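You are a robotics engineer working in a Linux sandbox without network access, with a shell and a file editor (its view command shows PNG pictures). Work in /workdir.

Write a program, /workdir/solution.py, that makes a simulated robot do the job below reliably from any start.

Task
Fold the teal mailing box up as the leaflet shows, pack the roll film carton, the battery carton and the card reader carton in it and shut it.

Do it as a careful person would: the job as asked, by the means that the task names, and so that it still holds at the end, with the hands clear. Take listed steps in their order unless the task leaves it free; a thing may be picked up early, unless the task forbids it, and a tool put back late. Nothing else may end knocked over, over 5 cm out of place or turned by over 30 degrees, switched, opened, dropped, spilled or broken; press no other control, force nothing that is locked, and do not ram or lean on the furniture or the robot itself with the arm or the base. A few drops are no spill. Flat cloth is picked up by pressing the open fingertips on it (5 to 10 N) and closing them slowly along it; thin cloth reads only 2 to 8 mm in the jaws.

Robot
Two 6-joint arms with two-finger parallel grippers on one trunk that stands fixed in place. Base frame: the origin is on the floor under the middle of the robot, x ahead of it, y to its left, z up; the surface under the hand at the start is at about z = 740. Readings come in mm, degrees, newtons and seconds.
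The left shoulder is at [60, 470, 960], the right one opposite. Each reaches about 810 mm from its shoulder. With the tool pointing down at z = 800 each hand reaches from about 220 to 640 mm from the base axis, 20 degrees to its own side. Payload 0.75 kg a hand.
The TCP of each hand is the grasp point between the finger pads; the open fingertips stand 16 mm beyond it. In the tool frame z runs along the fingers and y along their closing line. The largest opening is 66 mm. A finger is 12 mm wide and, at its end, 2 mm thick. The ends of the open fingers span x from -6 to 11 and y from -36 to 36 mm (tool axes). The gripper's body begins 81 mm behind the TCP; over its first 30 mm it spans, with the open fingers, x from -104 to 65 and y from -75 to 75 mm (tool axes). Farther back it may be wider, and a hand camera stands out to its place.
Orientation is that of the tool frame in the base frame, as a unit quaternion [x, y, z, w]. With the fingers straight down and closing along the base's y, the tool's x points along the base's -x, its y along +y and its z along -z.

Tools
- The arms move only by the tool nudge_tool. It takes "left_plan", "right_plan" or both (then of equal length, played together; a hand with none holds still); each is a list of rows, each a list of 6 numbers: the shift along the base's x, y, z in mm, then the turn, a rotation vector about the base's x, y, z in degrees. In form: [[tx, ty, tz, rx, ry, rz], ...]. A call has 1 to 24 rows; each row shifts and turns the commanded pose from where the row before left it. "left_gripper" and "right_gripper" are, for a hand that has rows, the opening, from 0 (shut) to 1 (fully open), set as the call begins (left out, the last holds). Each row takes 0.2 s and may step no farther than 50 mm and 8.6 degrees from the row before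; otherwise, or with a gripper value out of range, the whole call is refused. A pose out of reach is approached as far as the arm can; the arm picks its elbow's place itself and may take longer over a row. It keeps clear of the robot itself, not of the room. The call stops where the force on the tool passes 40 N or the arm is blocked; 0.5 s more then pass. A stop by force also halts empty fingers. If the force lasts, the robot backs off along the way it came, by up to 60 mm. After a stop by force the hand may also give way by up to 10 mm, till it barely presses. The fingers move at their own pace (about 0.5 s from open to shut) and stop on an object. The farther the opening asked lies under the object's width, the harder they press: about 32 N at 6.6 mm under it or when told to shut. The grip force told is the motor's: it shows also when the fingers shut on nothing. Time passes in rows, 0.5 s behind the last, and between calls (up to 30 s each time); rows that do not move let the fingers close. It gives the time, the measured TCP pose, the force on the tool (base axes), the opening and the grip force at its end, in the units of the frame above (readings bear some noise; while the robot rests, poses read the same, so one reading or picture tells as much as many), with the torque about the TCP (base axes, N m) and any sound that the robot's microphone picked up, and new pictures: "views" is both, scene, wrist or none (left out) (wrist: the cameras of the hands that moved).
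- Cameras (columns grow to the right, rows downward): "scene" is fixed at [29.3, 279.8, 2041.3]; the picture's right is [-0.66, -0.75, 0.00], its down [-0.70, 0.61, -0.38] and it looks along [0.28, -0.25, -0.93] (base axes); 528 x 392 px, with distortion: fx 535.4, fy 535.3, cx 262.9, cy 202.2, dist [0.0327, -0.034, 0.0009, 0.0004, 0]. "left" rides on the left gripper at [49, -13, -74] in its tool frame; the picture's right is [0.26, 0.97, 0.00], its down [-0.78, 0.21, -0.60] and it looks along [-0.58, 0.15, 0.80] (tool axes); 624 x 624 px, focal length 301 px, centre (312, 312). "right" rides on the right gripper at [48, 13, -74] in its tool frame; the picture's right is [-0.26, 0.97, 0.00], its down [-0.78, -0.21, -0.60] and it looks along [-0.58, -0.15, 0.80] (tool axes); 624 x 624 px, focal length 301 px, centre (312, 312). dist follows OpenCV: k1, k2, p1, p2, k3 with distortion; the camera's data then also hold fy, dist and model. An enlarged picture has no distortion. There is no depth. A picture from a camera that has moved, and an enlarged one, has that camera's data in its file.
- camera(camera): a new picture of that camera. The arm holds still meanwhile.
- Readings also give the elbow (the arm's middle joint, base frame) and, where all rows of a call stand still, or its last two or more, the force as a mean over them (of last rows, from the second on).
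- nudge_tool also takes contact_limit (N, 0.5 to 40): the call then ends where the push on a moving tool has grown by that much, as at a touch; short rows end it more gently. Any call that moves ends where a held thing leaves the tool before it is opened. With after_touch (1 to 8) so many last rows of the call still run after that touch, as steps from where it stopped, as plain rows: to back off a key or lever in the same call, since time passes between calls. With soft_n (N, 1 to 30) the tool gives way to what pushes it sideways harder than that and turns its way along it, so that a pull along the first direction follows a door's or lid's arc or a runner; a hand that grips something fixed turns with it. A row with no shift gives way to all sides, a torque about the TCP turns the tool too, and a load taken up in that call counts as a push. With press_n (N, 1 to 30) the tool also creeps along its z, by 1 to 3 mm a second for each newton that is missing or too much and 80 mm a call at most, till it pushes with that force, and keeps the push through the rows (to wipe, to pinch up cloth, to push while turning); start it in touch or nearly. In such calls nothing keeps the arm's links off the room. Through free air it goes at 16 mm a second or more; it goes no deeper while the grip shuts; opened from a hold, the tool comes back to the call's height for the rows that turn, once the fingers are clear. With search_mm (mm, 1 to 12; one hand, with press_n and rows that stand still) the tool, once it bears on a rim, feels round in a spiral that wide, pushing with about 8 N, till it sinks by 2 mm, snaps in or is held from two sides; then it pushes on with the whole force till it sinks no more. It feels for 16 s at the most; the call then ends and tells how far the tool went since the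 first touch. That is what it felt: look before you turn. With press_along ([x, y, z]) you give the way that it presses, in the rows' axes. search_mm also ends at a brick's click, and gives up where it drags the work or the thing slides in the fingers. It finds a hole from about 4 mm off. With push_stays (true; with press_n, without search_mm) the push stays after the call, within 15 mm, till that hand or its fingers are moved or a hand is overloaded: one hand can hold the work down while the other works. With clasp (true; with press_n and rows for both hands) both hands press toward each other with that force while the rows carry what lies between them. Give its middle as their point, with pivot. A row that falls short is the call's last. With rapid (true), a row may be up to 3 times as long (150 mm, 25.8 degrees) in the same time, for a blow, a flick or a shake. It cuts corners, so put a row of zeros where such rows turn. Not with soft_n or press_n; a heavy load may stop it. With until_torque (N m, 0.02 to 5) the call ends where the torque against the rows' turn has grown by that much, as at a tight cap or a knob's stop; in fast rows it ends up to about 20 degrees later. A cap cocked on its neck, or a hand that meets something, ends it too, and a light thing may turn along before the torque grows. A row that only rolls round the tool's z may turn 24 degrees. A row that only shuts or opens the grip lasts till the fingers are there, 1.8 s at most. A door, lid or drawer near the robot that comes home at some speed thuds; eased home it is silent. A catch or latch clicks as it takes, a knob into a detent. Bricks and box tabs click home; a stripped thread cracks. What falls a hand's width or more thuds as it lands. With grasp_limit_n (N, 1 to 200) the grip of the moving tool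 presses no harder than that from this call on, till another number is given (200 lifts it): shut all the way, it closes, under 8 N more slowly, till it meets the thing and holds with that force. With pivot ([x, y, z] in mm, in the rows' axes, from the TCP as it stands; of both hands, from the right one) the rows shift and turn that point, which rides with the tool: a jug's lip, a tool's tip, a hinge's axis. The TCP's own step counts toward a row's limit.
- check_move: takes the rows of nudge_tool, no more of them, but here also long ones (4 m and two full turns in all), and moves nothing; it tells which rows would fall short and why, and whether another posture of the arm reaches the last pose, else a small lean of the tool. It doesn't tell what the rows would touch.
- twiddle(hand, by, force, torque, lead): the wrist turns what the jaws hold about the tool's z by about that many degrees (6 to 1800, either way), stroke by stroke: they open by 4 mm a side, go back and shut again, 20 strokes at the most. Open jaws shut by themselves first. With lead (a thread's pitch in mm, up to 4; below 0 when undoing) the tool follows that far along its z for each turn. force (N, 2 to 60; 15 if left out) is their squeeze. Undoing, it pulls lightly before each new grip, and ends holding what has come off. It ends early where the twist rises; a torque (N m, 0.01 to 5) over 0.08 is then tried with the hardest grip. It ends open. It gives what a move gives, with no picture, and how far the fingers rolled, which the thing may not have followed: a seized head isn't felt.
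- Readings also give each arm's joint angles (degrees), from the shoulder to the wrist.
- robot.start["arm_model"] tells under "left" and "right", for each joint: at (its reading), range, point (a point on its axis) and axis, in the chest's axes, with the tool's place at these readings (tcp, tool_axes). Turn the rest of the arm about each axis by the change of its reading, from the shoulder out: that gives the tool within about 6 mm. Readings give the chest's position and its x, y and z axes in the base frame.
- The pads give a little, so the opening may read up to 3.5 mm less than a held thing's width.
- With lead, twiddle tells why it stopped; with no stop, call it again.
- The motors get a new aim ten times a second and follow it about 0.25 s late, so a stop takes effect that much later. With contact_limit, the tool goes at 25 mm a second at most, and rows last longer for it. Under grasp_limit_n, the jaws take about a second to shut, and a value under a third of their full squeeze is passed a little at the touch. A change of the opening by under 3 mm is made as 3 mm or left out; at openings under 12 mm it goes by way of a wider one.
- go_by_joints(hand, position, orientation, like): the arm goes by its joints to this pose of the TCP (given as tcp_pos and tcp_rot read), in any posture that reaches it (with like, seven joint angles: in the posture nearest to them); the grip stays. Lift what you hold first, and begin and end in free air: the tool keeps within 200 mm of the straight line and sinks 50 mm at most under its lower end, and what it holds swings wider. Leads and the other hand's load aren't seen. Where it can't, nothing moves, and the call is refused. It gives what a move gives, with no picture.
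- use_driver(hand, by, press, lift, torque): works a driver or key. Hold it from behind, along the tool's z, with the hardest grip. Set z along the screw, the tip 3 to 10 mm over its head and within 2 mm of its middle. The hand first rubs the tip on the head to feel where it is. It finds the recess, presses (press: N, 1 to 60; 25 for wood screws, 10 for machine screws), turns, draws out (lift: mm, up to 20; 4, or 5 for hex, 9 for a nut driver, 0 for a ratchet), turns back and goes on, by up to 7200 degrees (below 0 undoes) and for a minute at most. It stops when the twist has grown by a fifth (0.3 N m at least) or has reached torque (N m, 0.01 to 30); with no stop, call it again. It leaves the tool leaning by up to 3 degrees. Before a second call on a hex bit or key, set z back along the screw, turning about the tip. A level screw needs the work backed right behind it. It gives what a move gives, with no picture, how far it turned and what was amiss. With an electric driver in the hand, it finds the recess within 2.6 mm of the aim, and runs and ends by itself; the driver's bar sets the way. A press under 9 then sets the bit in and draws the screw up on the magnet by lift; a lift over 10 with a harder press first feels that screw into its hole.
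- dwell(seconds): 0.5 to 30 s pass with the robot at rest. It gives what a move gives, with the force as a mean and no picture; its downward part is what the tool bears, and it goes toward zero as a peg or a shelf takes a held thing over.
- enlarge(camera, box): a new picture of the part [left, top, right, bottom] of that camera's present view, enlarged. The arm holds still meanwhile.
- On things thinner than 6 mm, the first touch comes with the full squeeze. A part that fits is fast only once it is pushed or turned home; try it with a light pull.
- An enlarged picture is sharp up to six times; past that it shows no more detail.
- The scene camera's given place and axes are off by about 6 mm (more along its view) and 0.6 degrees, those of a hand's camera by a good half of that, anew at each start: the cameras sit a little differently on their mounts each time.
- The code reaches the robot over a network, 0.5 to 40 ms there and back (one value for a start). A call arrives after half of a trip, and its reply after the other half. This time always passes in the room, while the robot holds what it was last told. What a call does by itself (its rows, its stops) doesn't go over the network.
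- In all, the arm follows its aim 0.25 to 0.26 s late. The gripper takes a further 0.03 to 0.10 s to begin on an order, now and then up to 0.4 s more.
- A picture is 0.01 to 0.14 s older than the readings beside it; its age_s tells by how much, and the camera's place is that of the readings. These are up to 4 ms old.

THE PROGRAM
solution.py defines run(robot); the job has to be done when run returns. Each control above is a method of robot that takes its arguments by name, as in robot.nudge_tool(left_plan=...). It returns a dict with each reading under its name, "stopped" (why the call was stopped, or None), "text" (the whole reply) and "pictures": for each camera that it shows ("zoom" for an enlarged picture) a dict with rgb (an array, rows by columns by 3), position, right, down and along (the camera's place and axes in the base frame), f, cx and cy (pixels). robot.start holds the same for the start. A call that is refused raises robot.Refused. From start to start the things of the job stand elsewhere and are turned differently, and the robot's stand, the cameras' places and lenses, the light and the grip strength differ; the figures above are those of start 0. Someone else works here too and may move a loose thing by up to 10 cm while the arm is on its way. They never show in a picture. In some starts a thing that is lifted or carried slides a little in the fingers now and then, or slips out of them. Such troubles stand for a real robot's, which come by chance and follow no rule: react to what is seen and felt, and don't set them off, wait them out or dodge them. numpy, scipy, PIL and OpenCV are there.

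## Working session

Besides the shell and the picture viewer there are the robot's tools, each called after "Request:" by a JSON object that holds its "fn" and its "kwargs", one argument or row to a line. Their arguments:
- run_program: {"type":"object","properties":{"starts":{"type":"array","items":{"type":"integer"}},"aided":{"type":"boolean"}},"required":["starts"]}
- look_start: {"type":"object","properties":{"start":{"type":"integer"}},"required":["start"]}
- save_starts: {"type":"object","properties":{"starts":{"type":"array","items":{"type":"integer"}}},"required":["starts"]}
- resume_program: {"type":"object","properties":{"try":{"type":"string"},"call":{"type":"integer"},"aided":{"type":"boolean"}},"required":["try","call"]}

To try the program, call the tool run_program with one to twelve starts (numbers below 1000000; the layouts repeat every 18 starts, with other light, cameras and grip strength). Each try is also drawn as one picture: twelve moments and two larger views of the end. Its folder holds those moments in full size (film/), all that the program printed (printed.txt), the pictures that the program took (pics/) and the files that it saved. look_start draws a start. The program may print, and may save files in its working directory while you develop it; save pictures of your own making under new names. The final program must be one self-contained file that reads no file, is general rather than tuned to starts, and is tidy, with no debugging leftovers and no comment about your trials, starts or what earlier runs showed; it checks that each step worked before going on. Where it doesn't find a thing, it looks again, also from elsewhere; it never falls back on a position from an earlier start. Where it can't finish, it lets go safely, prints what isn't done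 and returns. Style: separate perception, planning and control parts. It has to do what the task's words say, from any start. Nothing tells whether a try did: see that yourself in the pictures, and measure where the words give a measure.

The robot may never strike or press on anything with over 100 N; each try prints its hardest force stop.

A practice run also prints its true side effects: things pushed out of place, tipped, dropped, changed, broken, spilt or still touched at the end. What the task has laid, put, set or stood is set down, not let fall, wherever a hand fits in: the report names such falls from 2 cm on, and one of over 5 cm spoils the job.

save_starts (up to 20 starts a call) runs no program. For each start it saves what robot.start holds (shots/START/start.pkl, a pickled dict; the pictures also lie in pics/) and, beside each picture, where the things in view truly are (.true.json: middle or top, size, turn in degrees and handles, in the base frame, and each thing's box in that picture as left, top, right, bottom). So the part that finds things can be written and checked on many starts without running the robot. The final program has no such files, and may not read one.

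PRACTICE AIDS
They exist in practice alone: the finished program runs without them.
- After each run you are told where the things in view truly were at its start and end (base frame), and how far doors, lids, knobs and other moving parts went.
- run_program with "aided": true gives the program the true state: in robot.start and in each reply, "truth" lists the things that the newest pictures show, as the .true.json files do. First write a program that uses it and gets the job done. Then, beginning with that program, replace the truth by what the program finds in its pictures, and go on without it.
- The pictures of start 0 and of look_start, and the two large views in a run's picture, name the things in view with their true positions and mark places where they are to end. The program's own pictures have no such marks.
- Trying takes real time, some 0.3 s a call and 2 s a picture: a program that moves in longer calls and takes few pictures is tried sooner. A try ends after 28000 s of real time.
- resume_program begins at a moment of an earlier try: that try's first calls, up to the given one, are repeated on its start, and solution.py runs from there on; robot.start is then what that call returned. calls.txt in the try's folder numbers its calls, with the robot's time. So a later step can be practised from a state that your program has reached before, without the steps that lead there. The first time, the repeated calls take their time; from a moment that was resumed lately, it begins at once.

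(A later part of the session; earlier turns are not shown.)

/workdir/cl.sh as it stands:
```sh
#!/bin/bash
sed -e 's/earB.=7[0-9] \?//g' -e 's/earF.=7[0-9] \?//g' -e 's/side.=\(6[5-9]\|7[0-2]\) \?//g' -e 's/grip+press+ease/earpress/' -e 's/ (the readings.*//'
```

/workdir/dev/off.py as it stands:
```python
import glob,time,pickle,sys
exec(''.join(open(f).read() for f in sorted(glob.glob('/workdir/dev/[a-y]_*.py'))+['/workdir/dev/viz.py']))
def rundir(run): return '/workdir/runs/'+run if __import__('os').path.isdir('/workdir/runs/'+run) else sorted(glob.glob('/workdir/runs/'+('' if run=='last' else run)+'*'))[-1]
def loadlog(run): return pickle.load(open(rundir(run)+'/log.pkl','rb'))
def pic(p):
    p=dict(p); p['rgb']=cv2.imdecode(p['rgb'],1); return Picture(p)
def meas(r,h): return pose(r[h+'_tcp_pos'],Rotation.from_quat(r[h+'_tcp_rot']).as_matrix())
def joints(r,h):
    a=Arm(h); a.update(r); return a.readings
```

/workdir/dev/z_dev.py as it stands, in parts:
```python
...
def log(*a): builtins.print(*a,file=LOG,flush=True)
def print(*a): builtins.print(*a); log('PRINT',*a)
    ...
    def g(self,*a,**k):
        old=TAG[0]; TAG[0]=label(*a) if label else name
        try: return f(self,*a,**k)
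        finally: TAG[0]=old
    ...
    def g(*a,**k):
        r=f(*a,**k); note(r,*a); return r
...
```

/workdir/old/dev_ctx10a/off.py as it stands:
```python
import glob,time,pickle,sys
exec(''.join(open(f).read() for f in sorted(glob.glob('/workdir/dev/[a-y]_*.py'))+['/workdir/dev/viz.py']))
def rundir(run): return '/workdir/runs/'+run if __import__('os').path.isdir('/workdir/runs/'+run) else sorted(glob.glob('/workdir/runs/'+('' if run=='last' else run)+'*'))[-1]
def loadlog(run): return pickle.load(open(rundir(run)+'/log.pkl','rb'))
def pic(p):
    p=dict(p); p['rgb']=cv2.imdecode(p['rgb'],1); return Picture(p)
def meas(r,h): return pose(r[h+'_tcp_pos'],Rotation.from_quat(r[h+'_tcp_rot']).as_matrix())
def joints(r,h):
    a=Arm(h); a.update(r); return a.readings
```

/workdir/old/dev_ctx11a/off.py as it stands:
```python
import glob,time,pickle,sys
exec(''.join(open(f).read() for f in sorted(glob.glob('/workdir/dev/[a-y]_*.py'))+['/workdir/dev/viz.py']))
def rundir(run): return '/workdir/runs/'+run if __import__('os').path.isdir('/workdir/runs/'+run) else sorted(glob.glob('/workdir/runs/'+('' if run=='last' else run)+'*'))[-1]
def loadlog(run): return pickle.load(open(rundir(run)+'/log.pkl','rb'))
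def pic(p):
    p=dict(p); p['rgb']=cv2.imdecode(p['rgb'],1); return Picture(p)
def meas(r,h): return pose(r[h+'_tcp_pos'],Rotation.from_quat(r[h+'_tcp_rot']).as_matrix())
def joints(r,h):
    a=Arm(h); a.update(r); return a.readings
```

```bash
cd /workdir && cat > tmp/locks.py <<'E'
import re,sys,glob
for d in sorted(sum([glob.glob('/workdir/runs/'+p) for p in sys.argv[1:]],[])):
    try: L=open(d+'/log.txt').read().split('\n== ')
    except OSError: continue
    for b in L:
        if 'locking the inner' not in b.split('\n')[0]: continue
        ls=b.split('\n'); g=lambda l,k:(re.search(k+r'=(-?\d+)',l) or [0,'-'])[1]
        tip=[l for l in ls if re.match(r'\s+#\d+ tip',l)]; ep=[l for l in ls if 'grip+press+ease' in l or re.match(r'\s+#\d+ (ear|grip|press\+|ease)',l)]
        pre=[l for l in ls if re.match(r'\s+#\d+ press',l)]; rl=[l for l in ls if 'roll_front' in l or ' roll ' in l]
        if not tip: continue
        f=lambda l:'f%s t%s i%s e%s/%s s%s/%s'%tuple(g(l,k) for k in('front','top','inner','earFL','earFR','sideL','sideR'))
        pos=lambda l:re.search(r'[LR]\[(.*?)\] e\[(.*?)\]',l).group(1,2)
        last=[l for l in ls if 'press_harder' in l]
        print(d.split('/')[-1][:11].ljust(11),ls[0].split()[0],'f%s i%s'%(g(pre[0],'front'),g(pre[0],'inner')),'| tip',*pos(tip[-1]),f(tip[-1]),'| trap',f(last[1]) if len(last)>1 else '','| roll',f(rl[0]) if rl else '','OK' if 'click' in b else 'fail')
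E
python3 tmp/locks.py '05[0-5]_*' | cut -c1-200
```

```text
052_start1  #259 f7 i- | tip 33 -66 50 0 -3 -7 f6 t- i46 e72/74 s68/69 | trap  | roll f5 t- i46 e72/74 s-/69 fail
052_start1  #342 f8 i- | tip 31 -66 51 -1 -3 -6 f6 t- i48 e67/74 s65/69 | trap  | roll f5 t- i48 e66/74 s69/69 fail
052_start1  #453 f8 i- | tip 32 -68 50 -0 -5 -7 f6 t- i49 e64/73 s64/68 | trap  | roll f5 t- i49 e64/73 s67/70 fail
052_start1  #565 f5 i- | tip 33 -67 51 1 -4 -6 f6 t- i49 e77/72 s66/69 | trap  | roll f5 t- i49 e77/72 s-/70 fail
052_start1  #635 f8 i- | tip 33 -68 51 0 -5 -6 f6 t- i50 e76/74 s67/64 | trap  | roll f6 t- i50 e76/74 s-/64 fail
052_start3  #294 f3 i38 | tip 30 -66 50 -2 -3 -6 f- t11 i38 e72/72 s71/65 | trap  | roll f- t12 i38 e72/72 s72/69 fail
052_start3  #408 f- i36 | tip 30 -66 49 -2 -3 -8 f- t11 i38 e76/76 s66/70 | trap  | roll f- t11 i38 e76/76 s72/69 fail
052_start3  #497 f- i36 | tip 30 -66 49 -2 -3 -7 f- t11 i38 e75/76 s71/69 | trap  | roll f- t11 i38 e75/76 s-/70 fail
052_start3  #552 f- i37 | tip 30 -66 48 -2 -3 -9 f- t11 i38 e76/77 s72/66 | trap  | roll f2 t12 i38 e76/77 s72/70 fail
052_start3  #618 f4 i- | tip 30 -66 49 -3 -3 -8 f2 t10 i42 e76/77 s70/68 | trap  | roll f2 t11 i42 e76/76 s72/69 fail
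052_start5  #194 f3 i- | tip 30 -67 53 -2 -5 -4 f- t19 i28 e72/73 s69/70 | trap  | roll f- t19 i28 e72/73 s-/70 fail
052_start5  #241 f- i- | tip 32 -61 66 -0 2 9 f81 t35 i49 e105/108 s69/66 | trap  | roll f85 t33 i63 e94/94 s-/80 OK
053_start0  #226 f26 i47 | tip 33 -60 63 1 3 6 f86 t7 i76 e110/109 s68/68 | trap f86 t8 i88 e88/88 s-/78 | roll f91 t8 i87 e96/96 s-/79 OK
053_start1  #262 f25 i43 | tip 33 -62 61 1 1 5 f96 t6 i67 e116/116 s69/68 | trap f90 t9 i81 e102/91 s-/78 | roll f91 t10 i81 e104/93 s-/78 fail
053_start1  #335 f53 i68 | tip 31 -61 66 -1 1 10 f60 t45 i55 e90/88 s73/74 | trap f32 t38 i64 e77/73 s72/71 | roll f29 t53 i61 e77/75 s72/73 fail
053_start10 #265 f24 i47 | tip 30 -61 63 -2 2 7 f88 t7 i75 e109/110 s68/68 | trap f87 t7 i85 e89/89 s-/78 | roll f91 t8 i85 e95/95 s-/79 fail
053_start15 #342 f26 i- | tip 33 -60 62 1 3 5 f93 t6 i72 e115/114 s68/69 | trap f89 t8 i86 e89/89 s-/78 | roll f91 t8 i88 e92/92 s-/79 OK
053_start3  #239 f26 i48 | tip 32 -62 62 0 1 5 f93 t6 i70 e114/115 s69/68 | trap f89 t7 i86 e92/89 s-/78 | roll f91 t9 i86 e95/93 s-/79 fail
053_start7  #228 f25 i- | tip 31 -61 61 -1 2 4 f96 t6 i66 e114/114 s71/70 | trap f89 t8 i83 e89/89 s-/78 | roll f91 t8 i86 e92/92 s-/78 OK
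054_start11 #232 f25 i47 | tip 48 -60 61 1 3 5 f93 t6 i71 e115/116 s68/68 | trap f89 t8 i85 e89/89 s-/78 | roll f91 t8 i87 e92/92 s-/79 OK
054_start13 #223 f24 i46 | tip 48 -65 63 2 -2 6 f99 t9 i56 e118/118 s70/70 | trap f96 t8 i71 e120/119 s-/74 | roll f98 t12 i68 e124/129 s-/74 fail
054_start14 #222 f25 i46 | tip 47 -62 62 1 1 5 f93 t6 i69 e116/114 s67/68 | trap f89 t8 i84 e92/89 s-/78 | roll f91 t9 i85 e95/92 s-/78 fail
054_start14 #270 f53 i69 | tip 45 -61 61 -1 2 5 f83 t17 i71 e109/110 s70/70 | trap f84 t17 i79 e88/88 s-/79 | roll f91 t17 i80 e99/99 s-/80 OK
054_start2  #212 f25 i45 | tip 48 -62 64 2 1 7 f90 t6 i70 e112/110 s66/68 | trap f88 t8 i84 e89/89 s-/78 | roll f91 t9 i84 e94/94 s-/78 OK
054_start4  #236 f24 i47 | tip 45 -62 61 -1 1 5 f96 t5 i66 e117/117 s69/69 | trap f91 t8 i79 e106/96 s-/78 | roll f92 t11 i77 e109/99 s-/78 fail
054_start6  #317 f24 i46 | tip 47 -62 62 0 0 6 f87 t7 i74 e109/108 s68/68 | trap f89 t8 i84 e89/89 s-/78 | roll f91 t8 i86 e93/93 s-/78 fail
054_start6  #367 f52 i68 | tip 44 -61 61 -2 2 4 f84 t15 i72 e109/109 s70/70 | trap f83 t15 i77 e112/88 s-/78 | roll f90 t15 i77 e125/98 s-/79 fail
054_start8  #261 f24 i45 | tip 46 -63 64 -0 0 7 f85 t7 i76 e107/107 s67/68 | trap f86 t8 i86 e88/88 s-/78 | roll f92 t8 i86 e97/97 s-/79 OK
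055_start13 #209 f25 i43 | tip 46 -70 63 -0 2 8 f94 t5 i66 e111/111 s69/68 | trap f86 t6 i74 e88/88 s76/76 | roll f93 t10 i72 e100/100 s77/77 fail
055_start13 #255 f49 i47 | tip 46 -70 62 -0 2 7 f97 t7 i61 e116/114 s68/70 | trap f90 t6 i70 e91/90 s77/77 | roll f91 t7 i83 e93/92 s78/78 fail
055_start13 #311 f53 i69 | tip 45 -67 64 -1 5 9 f72 t27 i69 e101/102 s72/71 | trap f69 t27 i72 e84/84 s78/78 | roll f85 t25 i74 e107/107 s80/80 OK
055_start14 #249 f26 i47 | tip 47 -68 64 1 3 8 f86 t6 i74 e106/104 s66/67 | trap f81 t6 i79 e87/87 s-/75 | roll f94 t10 i74 e107/107 s-/77 fail
055_start14 #284 f52 i48 | tip 47 -70 61 1 2 6 f97 t7 i61 e116/114 s69/71 | trap f89 t6 i73 e93/90 s76/77 | roll f91 t7 i81 e95/92 s77/78 OK
055_start15 #354 f26 i45 | tip 47 -68 66 1 4 10 f86 t6 i72 e105/104 s66/67 | trap f81 t6 i78 e87/87 s-/74 | roll f94 t9 i74 e108/108 s-/77 fail
055_start15 #427 f18 i61 | tip 47 -69 65 1 2 9 f82 t4 i79 e101/101 s68/68 | trap f77 t5 i84 e85/85 s-/74 | roll f93 t5 i82 e111/111 s-/77 fail
055_start15 #475 f49 i61 | tip 46 -68 64 -0 4 9 f91 t3 i71 e107/107 s68/68 | trap f83 t4 i79 e87/87 s75/75 | roll f94 t9 i74 e105/105 s77/77 fail
055_start15 #524 f50 i61 | tip 46 -69 64 -1 3 9 f90 t3 i72 e105/105 s68/68 | trap f82 t4 i80 e87/87 s-/75 | roll f94 t10 i73 e107/107 s-/77 fail
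055_start15 #571 f50 i61 | tip 47 -69 66 0 3 10 f89 t3 i72 e103/103 s68/68 | trap f82 t4 i79 e87/87 s-/74 | roll f94 t8 i74 e108/108 s-/76 fail
055_start2  #212 f25 i44 | tip 47 -70 68 1 2 12 f81 t7 i73 e98/96 s64/66 | trap f74 t7 i79 e84/84 s-/72 | roll f91 t7 i77 e108/110 s-/74 fail
055_start2  #342 f48 i45 | tip 45 -70 64 -1 2 8 f92 t5 i66 e106/106 s69/69 | trap f85 t6 i71 e88/88 s74/74 | roll f93 t11 i67 e102/102 s76/76 fail
055_start2  #403 f48 i45 | tip 46 -69 63 -0 3 7 f94 t6 i64 e109/109 s69/69 | trap f88 t6 i69 e89/89 s-/76 | roll f91 t5 i82 e93/93 s-/77 OK
055_start4  #253 f24 i45 | tip 45 -71 65 -2 1 9 f89 t6 i67 e105/106 s66/66 | trap f84 t6 i72 e88/88 s-/75 | roll f93 t11 i67 e103/103 s-/76 fail
055_start4  #327 f48 i45 | tip 48 -70 61 2 2 5 f98 t6 i60 e117/116 s68/69 | trap f89 t6 i69 e92/89 s76/77 | roll f92 t10 i73 e97/95 s77/77 fail
055_start4  #431 f51 i45 | tip 41 -70 63 -0 2 6 f94 t6 i63 e110/111 s70/69 | trap f88 t6 i71 e89/89 s76/76 | roll f91 t6 i81 e94/94 s77/77 fail
055_start4  #480 f52 i56 | tip 45 -70 64 -1 2 9 f91 t3 i70 e104/106 s69/68 | trap f84 t4 i76 e88/88 s75/75 | roll f94 t11 i70 e104/104 s76/76 fail
055_start4  #526 f53 i56 | tip 46 -69 63 -0 3 8 f92 t3 i69 e106/108 s70/68 | trap f85 t4 i77 e88/88 s-/76 | roll f93 t10 i72 e101/101 s-/77 fail
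055_start4  #569 f52 i56 | tip 46 -69 63 -0 3 7 f94 t5 i66 e108/110 s70/69 | trap f87 t4 i75 e89/89 s-/76 | roll f92 t8 i76 e97/97 s-/77 fail
055_start6  #249 f25 i45 | tip 48 -70 67 2 2 11 f84 t6 i71 e101/100 s64/65 | trap f78 t7 i76 e85/85 s-/72 | roll f94 t7 i74 e110/111 s76/75 fail
055_start6  #348 f31 i49 | tip 48 -71 64 1 0 8 f91 t4 i67 e104/105 s69/68 | trap f85 t5 i71 e88/88 s75/75 | roll f93 t11 i67 e102/102 s76/76 fail
055_start6  #393 f49 i49 | tip 49 -70 63 2 2 8 f93 t5 i65 e106/107 s70/69 | trap f86 t5 i71 e88/88 s-/75 | roll f92 t9 i71 e99/99 s-/76 fail
055_start6  #521 f48 i49 | tip 44 -70 65 3 2 8 f92 t4 i67 e105/106 s70/69 | trap f86 t5 i72 e88/88 s-/75 | roll f92 t8 i72 e99/99 s-/76 fail
055_start6  #577 f48 i49 | tip 49 -69 64 3 3 8 f92 t4 i67 e105/106 s69/68 | trap f86 t5 i72 e88/88 s-/75 | roll f92 t8 i72 e99/99 s-/76 fail
055_start8  #270 f25 i46 | tip 46 -69 65 0 3 10 f82 t7 i75 e101/100 s66/67 | trap f77 t7 i80 e86/86 s-/74 | roll f94 t7 i78 e111/111 s-/77 fail
055_start8  #425 f48 i46 | tip 45 -72 62 -1 0 6 f93 t6 i64 e108/108 s69/70 | trap f88 t5 i71 e89/89 s76/76 | roll f92 t7 i78 e95/95 s77/77 fail
055_start8  #472 f50 i58 | tip 44 -71 64 -2 1 8 f90 t3 i70 e104/103 s68/69 | trap f83 t4 i78 e88/88 s-/75 | roll f94 t9 i72 e104/105 s-/76 fail
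055_start8  #518 f50 i58 | tip 45 -71 64 -1 1 8 f90 t3 i70 e105/105 s68/69 | trap f84 t4 i78 e88/88 s-/75 | roll f93 t8 i74 e103/103 s-/76 fail
055_start8  #564 f50 i58 | tip 45 -72 64 -2 -0 8 f90 t3 i70 e105/104 s68/69 | trap f85 t4 i77 e88/88 s-/75 | roll f93 t8 i75 e101/101 s-/77 fail
055_start9  #207 f26 i46 | tip 47 -68 63 1 3 8 f92 t5 i66 e111/110 s66/68 | trap f86 t6 i71 e88/88 s-/75 | roll f92 t10 i70 e99/99 s-/76 fail
055_start9  #252 f48 i46 | tip 45 -70 63 -1 2 7 f93 t6 i65 e107/108 s70/69 | trap f87 t5 i71 e89/89 s-/76 | roll f92 t9 i72 e98/98 s-/77 fail
055_start9  #338 f48 i46 | tip 46 -70 62 0 2 6 f94 t6 i63 e110/110 s70/69 | trap f88 t6 i71 e89/89 s76/76 | roll f92 t7 i79 e94/94 s77/77 fail
055_start9  #403 f48 i56 | tip 41 -68 63 0 4 7 f95 t5 i64 e110/111 s70/69 | trap f87 t4 i75 e89/89 s76/76 | roll f92 t7 i77 e97/97 s77/77 fail
055_start9  #446 f50 i56 | tip 46 -68 63 -1 4 8 f92 t3 i69 e106/107 s70/69 | trap f85 t4 i76 e88/88 s76/76 | roll f93 t9 i74 e100/100 s77/77 fail
```

```bash
cd /workdir && cat dev/c_model.py | sed -n 1,99p
```

```text
TABLE_Z = 740.0
CARD = 3.0
PLATE_X, PLATE_Z = 178.0, 845.0  # the front edge of the plate that carries the arms


def mirrored(half):
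    return half + [(-x, y) for x, y in reversed(half)]


def make_panels():
    """name: (parent, point on the crease, crease axis, outline), all in the flat blank's frame."""
    panels = {
        "base": (None, None, None, mirrored([(86.5, -71.5), (86.5, 71.5)])),
        "front": ("base", (0, -71.5), (-1, 0), mirrored([(88.3, -125.6), (88.3, -78), (86.5, -71.5)])),
        "top": ("front", (0, -124.6), (-1, 0), mirrored([(84.5, -131.2), (84.5, -124.6)])),
        "inner": ("top", (0, -131.2), (-1, 0), mirrored(
            [(30.3, -183.3), (32.3, -186.2), (63.5, -186.2), (65.5, -183.3), (81.3, -183.3), (84.3, -131.2)])),
        "back": ("base", (0, 71.5), (1, 0), mirrored([(86.6, 71.5), (86.6, 125.6)])),
        "lid": ("back", (0, 124.9), (1, 0), mirrored([(82.8, 124.9), (82.8, 258.2)])),
        "flap": ("lid", (0, 257.8), (1, 0), mirrored([(77.3, 257.8), (65.5, 302.3)])),
    }
    ear = [(90, 68.3), (138.1, 68.3), (138.1, 108.5), (128.2, 128.4), (90, 128.4)]
    wing = [(82.2, 131.5), (91.4, 133.5), (100.3, 139.1), (109.3, 149.1), (118.2, 163), (127.2, 181),
            (127.2, 233.7), (82.2, 251.2)]
    side = [(86.5, -69.1), (139.8, -69.1), (139.8, 69.1), (86.5, 69.1)]
    for tag, s in (("L", -1), ("R", 1)):
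        panels["side" + tag] = ("base", (s * 86.5, 0), (0, -s), [(s * x, y) for x, y in side][::s])
        panels["wing" + tag] = ("lid", (s * 82.2, 0), (0, -s), [(s * x, y) for x, y in wing][::s])
        for end, e in (("F", -1), ("B", 1)):
            panels["ear" + end + tag] = ("side" + tag, (0, e * 68.3), (e, 0),
                                         [(s * x, e * y) for x, y in ear][::s * e])
    return {name: (parent, parent and vec(*point, CARD / 2), parent and vec(*axis, 0), np.array(outline, float))
            for name, (parent, point, axis, outline) in panels.items()}


PANELS = make_panels()
CREASES = [name for name in PANELS if name != "base"]
SLOTS = [np.array([(s * 29.4, -67.8), (s * 29.4, -63.2), (s * 66.2, -63.2), (s * 66.2, -67.8)][::s])
         for s in (-1, 1)]


def panel_poses(angles):
    """Where each panel's points of the flat blank have gone, in the box's frame."""
    poses = {}
    for name, (parent, point, axis, _) in PANELS.items():
        poses[name] = poses[parent] @ turn_about(point, axis * angles.get(name, 0.0)) if parent else np.eye(4)
    return poses


LOCKED = dict(front=90.0, top=86.0, inner=94.0, sideL=89.0, sideR=89.0, earFL=90.0, earFR=90.0)
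SHUT = dict(back=89.0, lid=90.0, flap=90.0, wingL=90.0, wingR=90.0)


def is_locked(angles):
    """Whether the inner wall is rolled home over the front ears."""
    return angles.get("front", 0) > 80 and angles["top"] + angles["inner"] > 165


def is_shut(angles):
    return angles.get("back", 0) > 80 and angles["back"] + angles["lid"] > 174


def covered(angles):
    """The panels that lie between others."""
    return ("earFL", "earFR") * int(is_locked(angles)) + ("wingL", "wingR", "flap", "earBL", "earBR") * int(is_shut(angles))


def inside(outline, points):
    x, y = points[..., 0, None], points[..., 1, None]
    a, b = outline, np.roll(outline, -1, 0)
    crosses = (a[:, 1] > y) != (b[:, 1] > y)
    at = a[:, 0] + (y - a[:, 1]) * (b[:, 0] - a[:, 0]) / (b[:, 1] - a[:, 1] + 1e-9)
    return (crosses & (x < at)).sum(-1) % 2 == 1


def make_edges(spacing=4.0):
    """Points on the edges of each panel, the outward normals there, and whether the edge is cut or a crease."""
    edges = {}
    for name, (_, _, _, outline) in PANELS.items():
        points, normals = [], []
        for loop in [outline] + (SLOTS if name == "base" else []):
            for a, b in zip(loop, np.roll(loop, -1, 0)):
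                length = np.linalg.norm(b - a)
                count = int((length - 2) / spacing + 0.5)
                for s in (np.arange(count) + 0.5) / max(count, 1):
                    points.append(a + (b - a) * s)
                    normals.append(vec(b[1] - a[1], a[0] - b[0]) / length)
        points, normals = np.array(points), np.array(normals)
        cut = np.ones(len(points), bool)
        for other in PANELS:
            if other != name:
                cut &= ~inside(PANELS[other][3], points + 0.6 * normals)
        edges[name] = (points, normals, cut)
    return edges


EDGES = make_edges()
```

```bash
cd /workdir && cat dev/e_find.py; sed -n 60,212p dev/d_see.py
```

```text
def silhouette(picture, camera, box, angles, origin, scale, size):
    """The card as the camera sees it, drawn on a map of the table."""
    mask = np.zeros((size, size), np.uint8)
    eye = camera[:3, 3]
    for name, m in panel_poses(angles).items():
        outline = PANELS[name][3]
        p = apply(box @ m, np.c_[outline, np.full(len(outline), CARD / 2)])
        p = eye + (p - eye) * (box[2, 3] - eye[2]) / (p[:, 2:] - eye[2])
        cv2.fillPoly(mask, [np.round((p[:, 1::-1] - origin[::-1]) / scale * 16).astype(np.int32)], 1, shift=4)
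    return mask


def table_map(picture, camera, image, z, low, high, scale):
    """An image resampled onto the level z; rows run along x and columns along y. Also tells what is in view."""
    x, y = np.meshgrid(np.arange(low[0], high[0], scale), np.arange(low[1], high[1], scale), indexing="ij")
    points = np.stack([x, y, np.full(x.shape, z)], -1)
    pixels = picture.project(camera, points).astype(np.float32)
    values = cv2.remap(image.astype(np.float32), pixels[..., 0], pixels[..., 1], cv2.INTER_LINEAR)
    return values, picture.holds(pixels, 0)


def search_box(picture, camera, shapes, z, yaws, scale=4.0, half=340.0):
    """Of several sets of angles, the one with which the card's silhouette covers the teal in the picture best,
    and the card's pose on the table for it."""
    low, high = vec(170, -200) - half, vec(620, 400) + half
    evidence = np.where(picture.teal, 1.0, np.where(picture.hidden, 0.0, -1.0))
    evidence, in_view = table_map(picture, camera, evidence, z, low, high, scale)
    evidence *= in_view
    middle, best = vec(380, 100), (-np.inf,)
    for angles, yaw in product(shapes, yaws):
        shape = silhouette(picture, camera, flat_pose(*middle, yaw, z), angles, middle - half, scale,
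                           int(2 * half / scale))
        template = 2.0 * shape - cv2.dilate(shape, disc(2))
        _, score, _, (column, row) = cv2.minMaxLoc(
            cv2.matchTemplate(evidence, template.astype(np.float32), cv2.TM_CCORR))
        if score > best[0]:
            best = score, angles, flat_pose(*(low + half + scale * vec(row, column)), yaw, z)
    return best[1:]


def spread_of(camera=(0, 0), box=(0, 0), lift=(0, 0), **angles):
    """Covariance for a Fit from the deviations of the camera (mm, degrees), of the box along the table,
    of the box off the table, and of the creases."""
    sigma = np.r_[[camera[0]] * 3, [camera[1]] * 3, box[0], box[0], lift[0], lift[1], lift[1], box[1],
                  [angles.get(name, 0.0) for name in CREASES]]
    return np.diag(sigma ** 2)


COVER_GUESSES = [dict(back=back, lid=lid) for back in (0, 14, 28, 42, 56, 70, 86) for lid in (0, 16, 32, 48, 64, 80)]
GUESSES = [
    [dict(front=front, top=top, inner=inner) for front, top, inner in
     ((0, 0, 0), (0, 1, 24), (1, 3, 46), (20, 2, 0), (25, 3, 47), (40, 3, 50), (55, 3, 54), (55, 17, 68), (55, 40, 70), (90, 86, 94))],
    *([{name: angle} for angle in (0, 25, 50, 72, 95)] for name in CREASES if name.startswith("side")),
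    *([{name: angle} for angle in (0, 22, 45, 68, 92, 115)] for name in CREASES if name.startswith(("ear", "wing", "flap"))),
]


def best_fit(picture, camera, sureness, box, angles, creased, doubtful):
    """Fits the box near a pose and angles. Panels that are doubtful or don't show where they were expected are
    tried at all their likely angles. Only the `creased` ones may be bent; `sureness` is that of the camera."""
    def fitted(box, angles, slack, loose, reaches):
        spread = spread_of(sureness, slack, (0.3, 0.2),
                           **{name: 15.0 if name in loose and name != "top" else 3.0 for name in creased})
        return Fit(picture, camera, box, angles, spread).run(reaches)

    fit = fitted(fitted(box, angles, (10, 4), (), (32, 16, 8)).state()[1], angles, (3, 1.5), doubtful, (16, 8, 4))
    for guesses in GUESSES:
        names = set(guesses[0])
        _, box, angles = fit.state()
        if names & set(doubtful) - set(covered(angles)) or names & set(creased) and fit.score(*names) < -12:
            rival = max((fitted(box, {**angles, **guess}, (2, 1), names, (16, 8, 4)) for guess in guesses), key=Fit.score)
            if rival.score() > fit.score() + 6 and rival.score(*names) > 8:
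                fit = rival
    return fit


def nominal_mount(hand):
    s = -1 if hand == "left" else 1
    axes = np.array([[-0.2562 * s, 0.9666, 0], [-0.776, -0.206 * s, -0.596], [-0.5763, -0.1526 * s, 0.8028]])
    return pose((48.8, 12.85 * s, -73.05), Rotation.from_matrix(axes.T).as_matrix())


class ArmModel:
    """How an arm and its camera truly stand for given joint readings."""

    PRIOR = np.r_[0.7, 0.5, 0.5, 3, 3, 3, [3] * 3, [0.3] * 3, 3, 3, 1.5]

    def __init__(self, hand, errors=np.zeros(15)):
        self.errors = errors
        self.offset = errors[:6]
        self.mount = nominal_mount(hand) @ pose(errors[6:9], turn(errors[9:12]))
        self.kin = Kinematics(hand)
        self.kin.shoulder = self.kin.shoulder + errors[12:]

    def camera(self, readings):
        return self.kin.forward(readings + self.offset) @ self.mount


def calibrate(sightings, box):
    """Fits both arms' errors and the blank's pose to sightings (hand, joint readings, camera pose in the
    blank's frame, its covariance). Returns the arms' models and the blank's pose."""
    noise = np.diag(vec(0.3, 0.3, 0.3, 0.07, 0.07, 0.07) ** 2)
    weights = [np.linalg.cholesky(np.linalg.inv(0.1 * s[3] + noise)).T for s in sightings]
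    prior = np.r_[ArmModel.PRIOR, ArmModel.PRIOR, 15, 15, 2, 3]

    def unpack(x):
        models = {hand: ArmModel(hand, x[15 * i:15 * i + 15]) for i, hand in enumerate(HANDS)}
        return models, box @ pose(x[30:33], turn(EZ * x[33]))

    def misfits(x):
        models, blank = unpack(x)
        gaps = [inverse(blank @ seen) @ models[hand].camera(readings) for hand, readings, seen, _ in sightings]
        return np.array([w @ np.r_[gap[:3, 3], rotvec(gap)] for w, gap in zip(weights, gaps)])

    x = least_squares(lambda x: np.r_[misfits(x).ravel(), x / prior], np.zeros(len(prior)), x_scale=prior,
                      loss="soft_l1", f_scale=2.0, ftol=1e-4).x
    return unpack(x)


        s = (face - e[2]) / (p[:, 2] - e[2] + 1e-9)
        at = e[:2] + s[:, None] * (p[:, :2] - e[:2])
        outline = PANELS[name][3]
        near = np.flatnonzero((s > 0) & (at > outline.min(0)).all(1) & (at < outline.max(0)).all(1))
        hit = inside(outline, at[near])
        for slot in SLOTS if name == "base" else []:
            hit &= ~inside(slot, at[near])
        nearest[near[hit]] = np.minimum(nearest[near[hit]], s[near[hit]])
    return nearest


def visible_edges(picture, camera, box, angles):
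    """The points of the card's edges in view: panel, point on the flat blank, pixel, outward normal in the picture,
    whether the card's colour ends there, and whether that is the outline of all the card. A crease counts as
    an edge only on that outline."""
    poses = {name: box @ m for name, m in panel_poses(angles).items()}
    eye, parts = camera[:3, 3], []
    for name, (points, normals, cut) in EDGES.items():
        m = poses[name]
        e = apply(inverse(m), eye)
        p = np.c_[points, np.full(len(points), CARD if e[2] > CARD / 2 else 0.0)]
        n = np.c_[normals, np.zeros(len(points))]
        distance = np.linalg.norm(e - p, axis=1)
        rim = ((e - p) * n).sum(1) / distance * CARD * picture.f / distance
        keep = (abs(e[2] - CARD / 2) / distance > 0.13) & (name not in covered(angles))
        parts.append([a[keep] for a in (np.full(len(p), name), p, apply(m, p), n @ m[:3, :3].T,
                                        np.cross(n, EZ) @ m[:3, :3].T, rim, cut)])
    names, local, world, outward, along, rim, cut = map(np.concatenate, zip(*parts))
    pixels = picture.project(camera, world)
    tangent = picture.project(camera, world + 0.1 * along) - pixels
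    normal = np.c_[tangent[:, 1], -tangent[:, 0]] / (np.linalg.norm(tangent, axis=1)[:, None] + 1e-9)
    normal *= np.sign(((picture.project(camera, world + 0.1 * outward) - pixels) * normal).sum(1))[:, None]
    depth = np.maximum(apply(inverse(camera), world)[:, 2], 1.0)
    sideways = (normal @ camera[:3, :2].T) * (depth / picture.f)[:, None]
    alone, outline = (np.isinf(first_card(poses, eye, world + gap * sideways)) for gap in (2.5, 8))
    outline &= alone
    keep = picture.holds(pixels) & (depth > 20) & (cut | outline) & (first_card(poses, eye, world) > 1 - 1.5 / depth)
    if eye[2] > PLATE_Z:
        keep &= world[:, 0] + (eye[0] - world[:, 0]) * (PLATE_Z - world[:, 2]) / (eye[2] - world[:, 2]) > PLATE_X + 10
    return [a[keep] for a in (names, local, pixels, normal, alone | (rim > 1.5), outline)]


def astray(picture, camera, box, angles):
    """The share of the card's outline along which the picture shows no card inside or more card outside."""
    _, _, pixels, normal, _, outline = visible_edges(picture, camera, box, angles)
    if outline.sum() < 20:
        return 1.0
    pixels, normal = pixels[outline], normal[outline]
    inner, outer = (np.max([picture.sample(picture.card, pixels + gap * normal) for gap in gaps], 0) > 0.5
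                    for gaps in ((-4, -8), (8,)))
    shown = picture.sample(picture.hidden, pixels - 8 * normal) == 0
    wrong = shown & ~inner | outer
    return wrong.sum() / max((shown | wrong).sum(), 40)


def edge_candidates(picture, pixels, normal, ends, outline, reach, count=3):
    """Offsets along the normals (px) at which the card's face seems to end; NaN where there is none."""
    steps = np.arange(-reach - 3, reach + 4)
    line = pixels[:, None] + steps[None, :, None] * normal[:, None]
    side = np.c_[normal[:, 1], -normal[:, 0]][:, None]
    chroma, grey, tealness = (sum(picture.sample(image, line + k * side) for k in (-1.5, 0, 1.5)) / 3
                              for image in (picture.chroma, picture.grey, picture.tealness))
    blocked = (picture.sample(picture.hidden, line) > 0) | ~picture.holds(line, 1)
    fall = (chroma[:, 1:-3] - chroma[:, 3:-1]) / (np.maximum(chroma[:, :-4], 0) + 10)
    step = np.abs(grey[:, 1:-3] - grey[:, 3:-1]) / (grey[:, 2:-2] + 10)
    valid = (tealness[:, :-4] > 0.25) & ~blocked[:, 2:-2] & ~blocked[:, 4:]
    valid &= ~outline[:, None] | (picture.sample(picture.card, line[:, 2:-2] + 6 * normal[:, None]) < 0.5)
    sharp = np.where(ends[:, None], chroma[:, 1:-3] - chroma[:, 3:-1], np.abs(grey[:, 1:-3] - grey[:, 3:-1]))
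    score = np.where(ends[:, None], fall / 0.16, np.where(tealness[:, 4:] > 0.25, step / 0.07, 0))
    left, middle, right = sharp[:, :-2], sharp[:, 1:-1], sharp[:, 2:]
    peak = (middle >= left) & (middle > right) & valid[:, 1:-1] & (score[:, 1:-1] > 1)
    offset = steps[3:-3] + np.clip(0.5 * (left - right) / np.minimum(left - 2 * middle + right, -1e-6), -0.5, 0.5)
    order = np.argsort(np.where(peak, np.abs(offset), np.inf), 1)[:, :count]
    return np.take_along_axis(np.where(peak, offset, np.nan), order, 1)


def ancestors(name):
    return [] if name == "base" else [name] + ancestors(PANELS[name][0])


class Fit:
    """Fits the card's model to a picture. The unknowns are a shift and turn of the camera (in its own axes),
    a shift and turn of the box (in its own axes), and the angles of the creases."""

    def __init__(self, picture, camera, box, angles, spread):
        self.picture, self.start = picture, (camera, box, dict(angles))
        self.prior = np.linalg.inv(spread + 1e-8 * np.eye(len(spread)))
        self.x = np.zeros(12 + len(CREASES))
        self.information = np.zeros_like(self.prior)

    def state(self):
        camera, box, angles = self.start
        x = self.x
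        return (camera @ pose(x[:3], turn(x[3:6])), box @ pose(x[6:9], turn(x[9:12])),
                {name: angles.get(name, 0.0) + x[12 + i] for i, name in enumerate(CREASES)})

    def linearise(self, names, local, normal):
        camera, box, angles = self.state()
        poses = {name: box @ m for name, m in panel_poses(angles).items()}
        world = np.zeros_like(local)
        for name in set(names):
            world[names == name] = apply(poses[name], local[names == name])
        p = apply(inverse(camera), world)
        pull = np.c_[normal, -(normal * p[:, :2]).sum(1) / p[:, 2]] * (self.picture.f / p[:, 2:])
        pull_world = pull @ camera[:3, :3].T
        jacobian = np.zeros((len(p), len(self.x)))
        jacobian[:, :3] = -pull
        jacobian[:, 3:6] = -np.radians(np.cross(p, pull))
        jacobian[:, 6:9] = pull_world @ box[:3, :3]
        jacobian[:, 9:12] = np.radians(np.cross(world - box[:3, 3], pull_world) @ box[:3, :3])
        for name in set(names):
            rows = names == name
            for crease in ancestors(name):
                _, point, axis, _ = PANELS[crease]
                arm = world[rows] - apply(poses[crease], point)
                jacobian[rows, 12 + CREASES.index(crease)] = np.radians(
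                    np.cross(arm, pull_world[rows]) @ (poses[crease][:3, :3] @ axis))
        return self.picture.project(camera, world), jacobian

    def run(self, reaches=(16, 8, 4)):
        for reach in reaches:
            names, local, origin, normal, ends, outline = visible_edges(self.picture, *self.state())
            self.names, self.matched, self.shown = names, np.zeros(len(names), bool), np.zeros(len(names), bool)
            if len(names) < 10:
                return self
            found = edge_candidates(self.picture, origin, normal, ends, outline, reach)
            for scale in reach * vec(0.6, 0.45, 0.3, 0.25):
                pixels, jacobian = self.linearise(names, local, normal)
                misses = np.nan_to_num(found - ((pixels - origin) * normal).sum(1)[:, None], nan=1e3)
                miss = misses[np.arange(len(misses)), np.abs(misses).argmin(1)]
                weight = np.where(ends, 1.0, 0.5) / (1 + (miss / scale) ** 2) ** 2 / (1.0 + scale) ** 2
                self.information = jacobian.T @ (weight[:, None] * jacobian)
                self.x += np.linalg.solve(self.information + self.prior,
                                          jacobian.T @ (weight * miss) - self.prior @ self.x)
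            self.pixels, self.miss, self.ends = pixels, miss, ends
            self.shown = self.picture.sample(self.picture.hidden, pixels) == 0
            self.matched = (np.abs(miss) < 1.5) & self.shown
        return self

    def spread(self):
        return np.linalg.inv(self.information + self.prior)

    def share(self, *panels):
        """The share of the edges in plain view that were found where the model has them."""
        rows = self.shown & (np.isin(self.names, panels) if panels else True)
        return (self.matched & rows).sum() / max(rows.sum(), 8)

    def score(self, *panels):
        """How many more points of the edges in plain view were found than missed."""
        rows = self.shown & (np.isin(self.names, panels) if panels else True)
        return 2 * (self.matched & rows).sum() - rows.sum()
```

```bash
cd /workdir && grep -h ' fit ' runs/055_*/log.txt | python3 -c "
import sys,re
n=0
for l in sys.stdin:
    a,b=l.split('|'); n+=1
    A=dict((k,int(v)) for k,v in re.findall(r'(\w+)=(-?\d+)',a)); B=dict((k,int(v)) for k,v in re.findall(r'(\w+)=(-?\d+)',b))
    bad={k:(A.get(k,0),B[k]) for k in B if abs(A.get(k,0)-B[k])>12}
    if bad: print(a[:24],bad)
print(n)" | head -50; grep -l 'fit 0.85 as 0.02' runs/055_*/log.txt; python3 tile.py 055_start6 2 700 2>/dev/null; ls runs/055_start6/fits | head -3; cat tile.py
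```

```text
  #353 fit 0.86 as 0.02  {'wingR': (0, 20)}
  #51 fit 0.89 as 0.04 b {'sideR': (3, 17)}
351
runs/055_start13/log.txt
runs/055_start14/log.txt
runs/055_start15/log.txt
runs/055_start4/log.txt
runs/055_start6/log.txt
028.jpg
028.pkl
040.jpg
import sys,cv2,numpy as np,glob,os
# usage: tile.py run cols size names...
run=sorted(glob.glob('/workdir/runs/*'))[-1] if sys.argv[1]=='last' else glob.glob('/workdir/runs/'+sys.argv[1]+'*')[0]
cols=int(sys.argv[2]); S=int(sys.argv[3]); F=[]
for n in sys.argv[4:]:
    F+=sorted(glob.glob(run+'/'+(n if '/' in n or n.endswith('g') else 'pics/'+n+'*.png')))
I=[cv2.imread(f) for f in F]
I=[cv2.resize(m,(S,int(m.shape[0]*S/m.shape[1])),interpolation=cv2.INTER_AREA) for m in I]
rows=[]
for i in range(0,len(I),cols):
    H=max(m.shape[0] for m in I[i:i+cols]); c=np.zeros((H,S*cols,3),np.uint8)
    for j,m in enumerate(I[i:i+cols]):
        c[:m.shape[0],j*S:(j+1)*S]=m; cv2.putText(c,os.path.basename(F[i+j])[:-4],(j*S+4,16),0,0.5,(0,255,255),1,cv2.LINE_AA)
    rows.append(c)
cv2.imwrite('/workdir/tmp/t.png',np.vstack(rows)); print(run,len(F))
```

```bash
cd /workdir && grep ' fit ' runs/055_*/log.txt | grep -E 'front=[0-7][0-9] .*inner=(1[0-9][0-9]|[89][0-9]).*\|' | cut -c6-150 | ./cl.sh; cat tmp/c3.py; python3 tile.py 055_start6 2 700 fits/284.jpg fits/297.jpg
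```

```text
055_start15/log.txt:  #390 fit 0.86 as 0.03 box [325.1 117.2] -7.2 front=42 top=40 inner=87 
055_start15/log.txt:  #401 fit 0.85 as 0.02 box [320.  109.3] -9.6 front=40 top=41 inner=89 
055_start15/log.txt:  #404 fit 0.85 as 0.02 box [320.  109.4] -9.6 front=34 top=41 inner=109 earBR=7
055_start15/log.txt:  #416 fit 0.37 as 0.44 box [323.1 102.9] -13.4 front=34 top=42 inner=109 earBR=
055_start6/log.txt:  #297 fit 0.85 as 0.02 box [325.  113.2] -5.9 front=40 top=18 inner=112 sideL=73 
055_start6/log.txt:  #309 fit 0.86 as 0.02 box [320.6 111.3] -6.9 front=40 top=18 inner=113 sideL=73 
055_start6/log.txt:  #312 fit 0.85 as 0.03 box [320.5 111.3] -6.9 front=39 top=18 inner=116 sideL=73 
055_start6/log.txt:  #567 fit 0.85 as 0.02 box [326.3  96. ] -5.9 front=44 top=18 inner=105 sideL=73 
055_start6/log.txt:  #577 fit 0.85 as 0.02 box [320.6  95.1] -6.6 front=44 top=18 inner=105 sideL=73 
exec(open('dev/off.py').read())
def dbg(run,n,show=None):
    args,pics=pickle.load(open(f'runs/{run}/fits/{n:03d}.pkl','rb')); p=pic(list(pics.values())[0])
    camera,sureness,box,angles,creased,doubtful=args
    def fitted(box, angles, slack, loose, reaches):
        spread = spread_of(sureness, slack, (0.3, 0.2), **{name: 15.0 if name in loose else 3.0 for name in creased})
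        return Fit(p, camera, box, angles, spread).run(reaches)
    s=lambda a,N:' '.join(f'{k}={a[k]:.0f}' for k in N)
    fit=fitted(box,angles,(10,4),doubtful,(32,16,8,4)); N=show or doubtful
    print(run,n,'start',box[:2,3],s(angles,N),'->',fit.state()[1][:2,3],s(fit.state()[2],N),fit.score(),fit.score(*N))
    _,box,angles=fit.state()
    for g in GUESSES:
        if set(g[0])&set(N):
            for guess in g:
                f=fitted(box,{**angles,**guess},(2,1),set(guess),(16,8,4)); print('   ',list(guess.values()),s(f.state()[2],N),f.score(),f.score(*guess))
if __name__=='__main__':
    dbg('054_start14',320); dbg('054_start11',352); dbg('054_start11',422); dbg('054_start6',193); dbg('054_start13',260); dbg('054_start4',288)
/workdir/runs/055_start6 2
```

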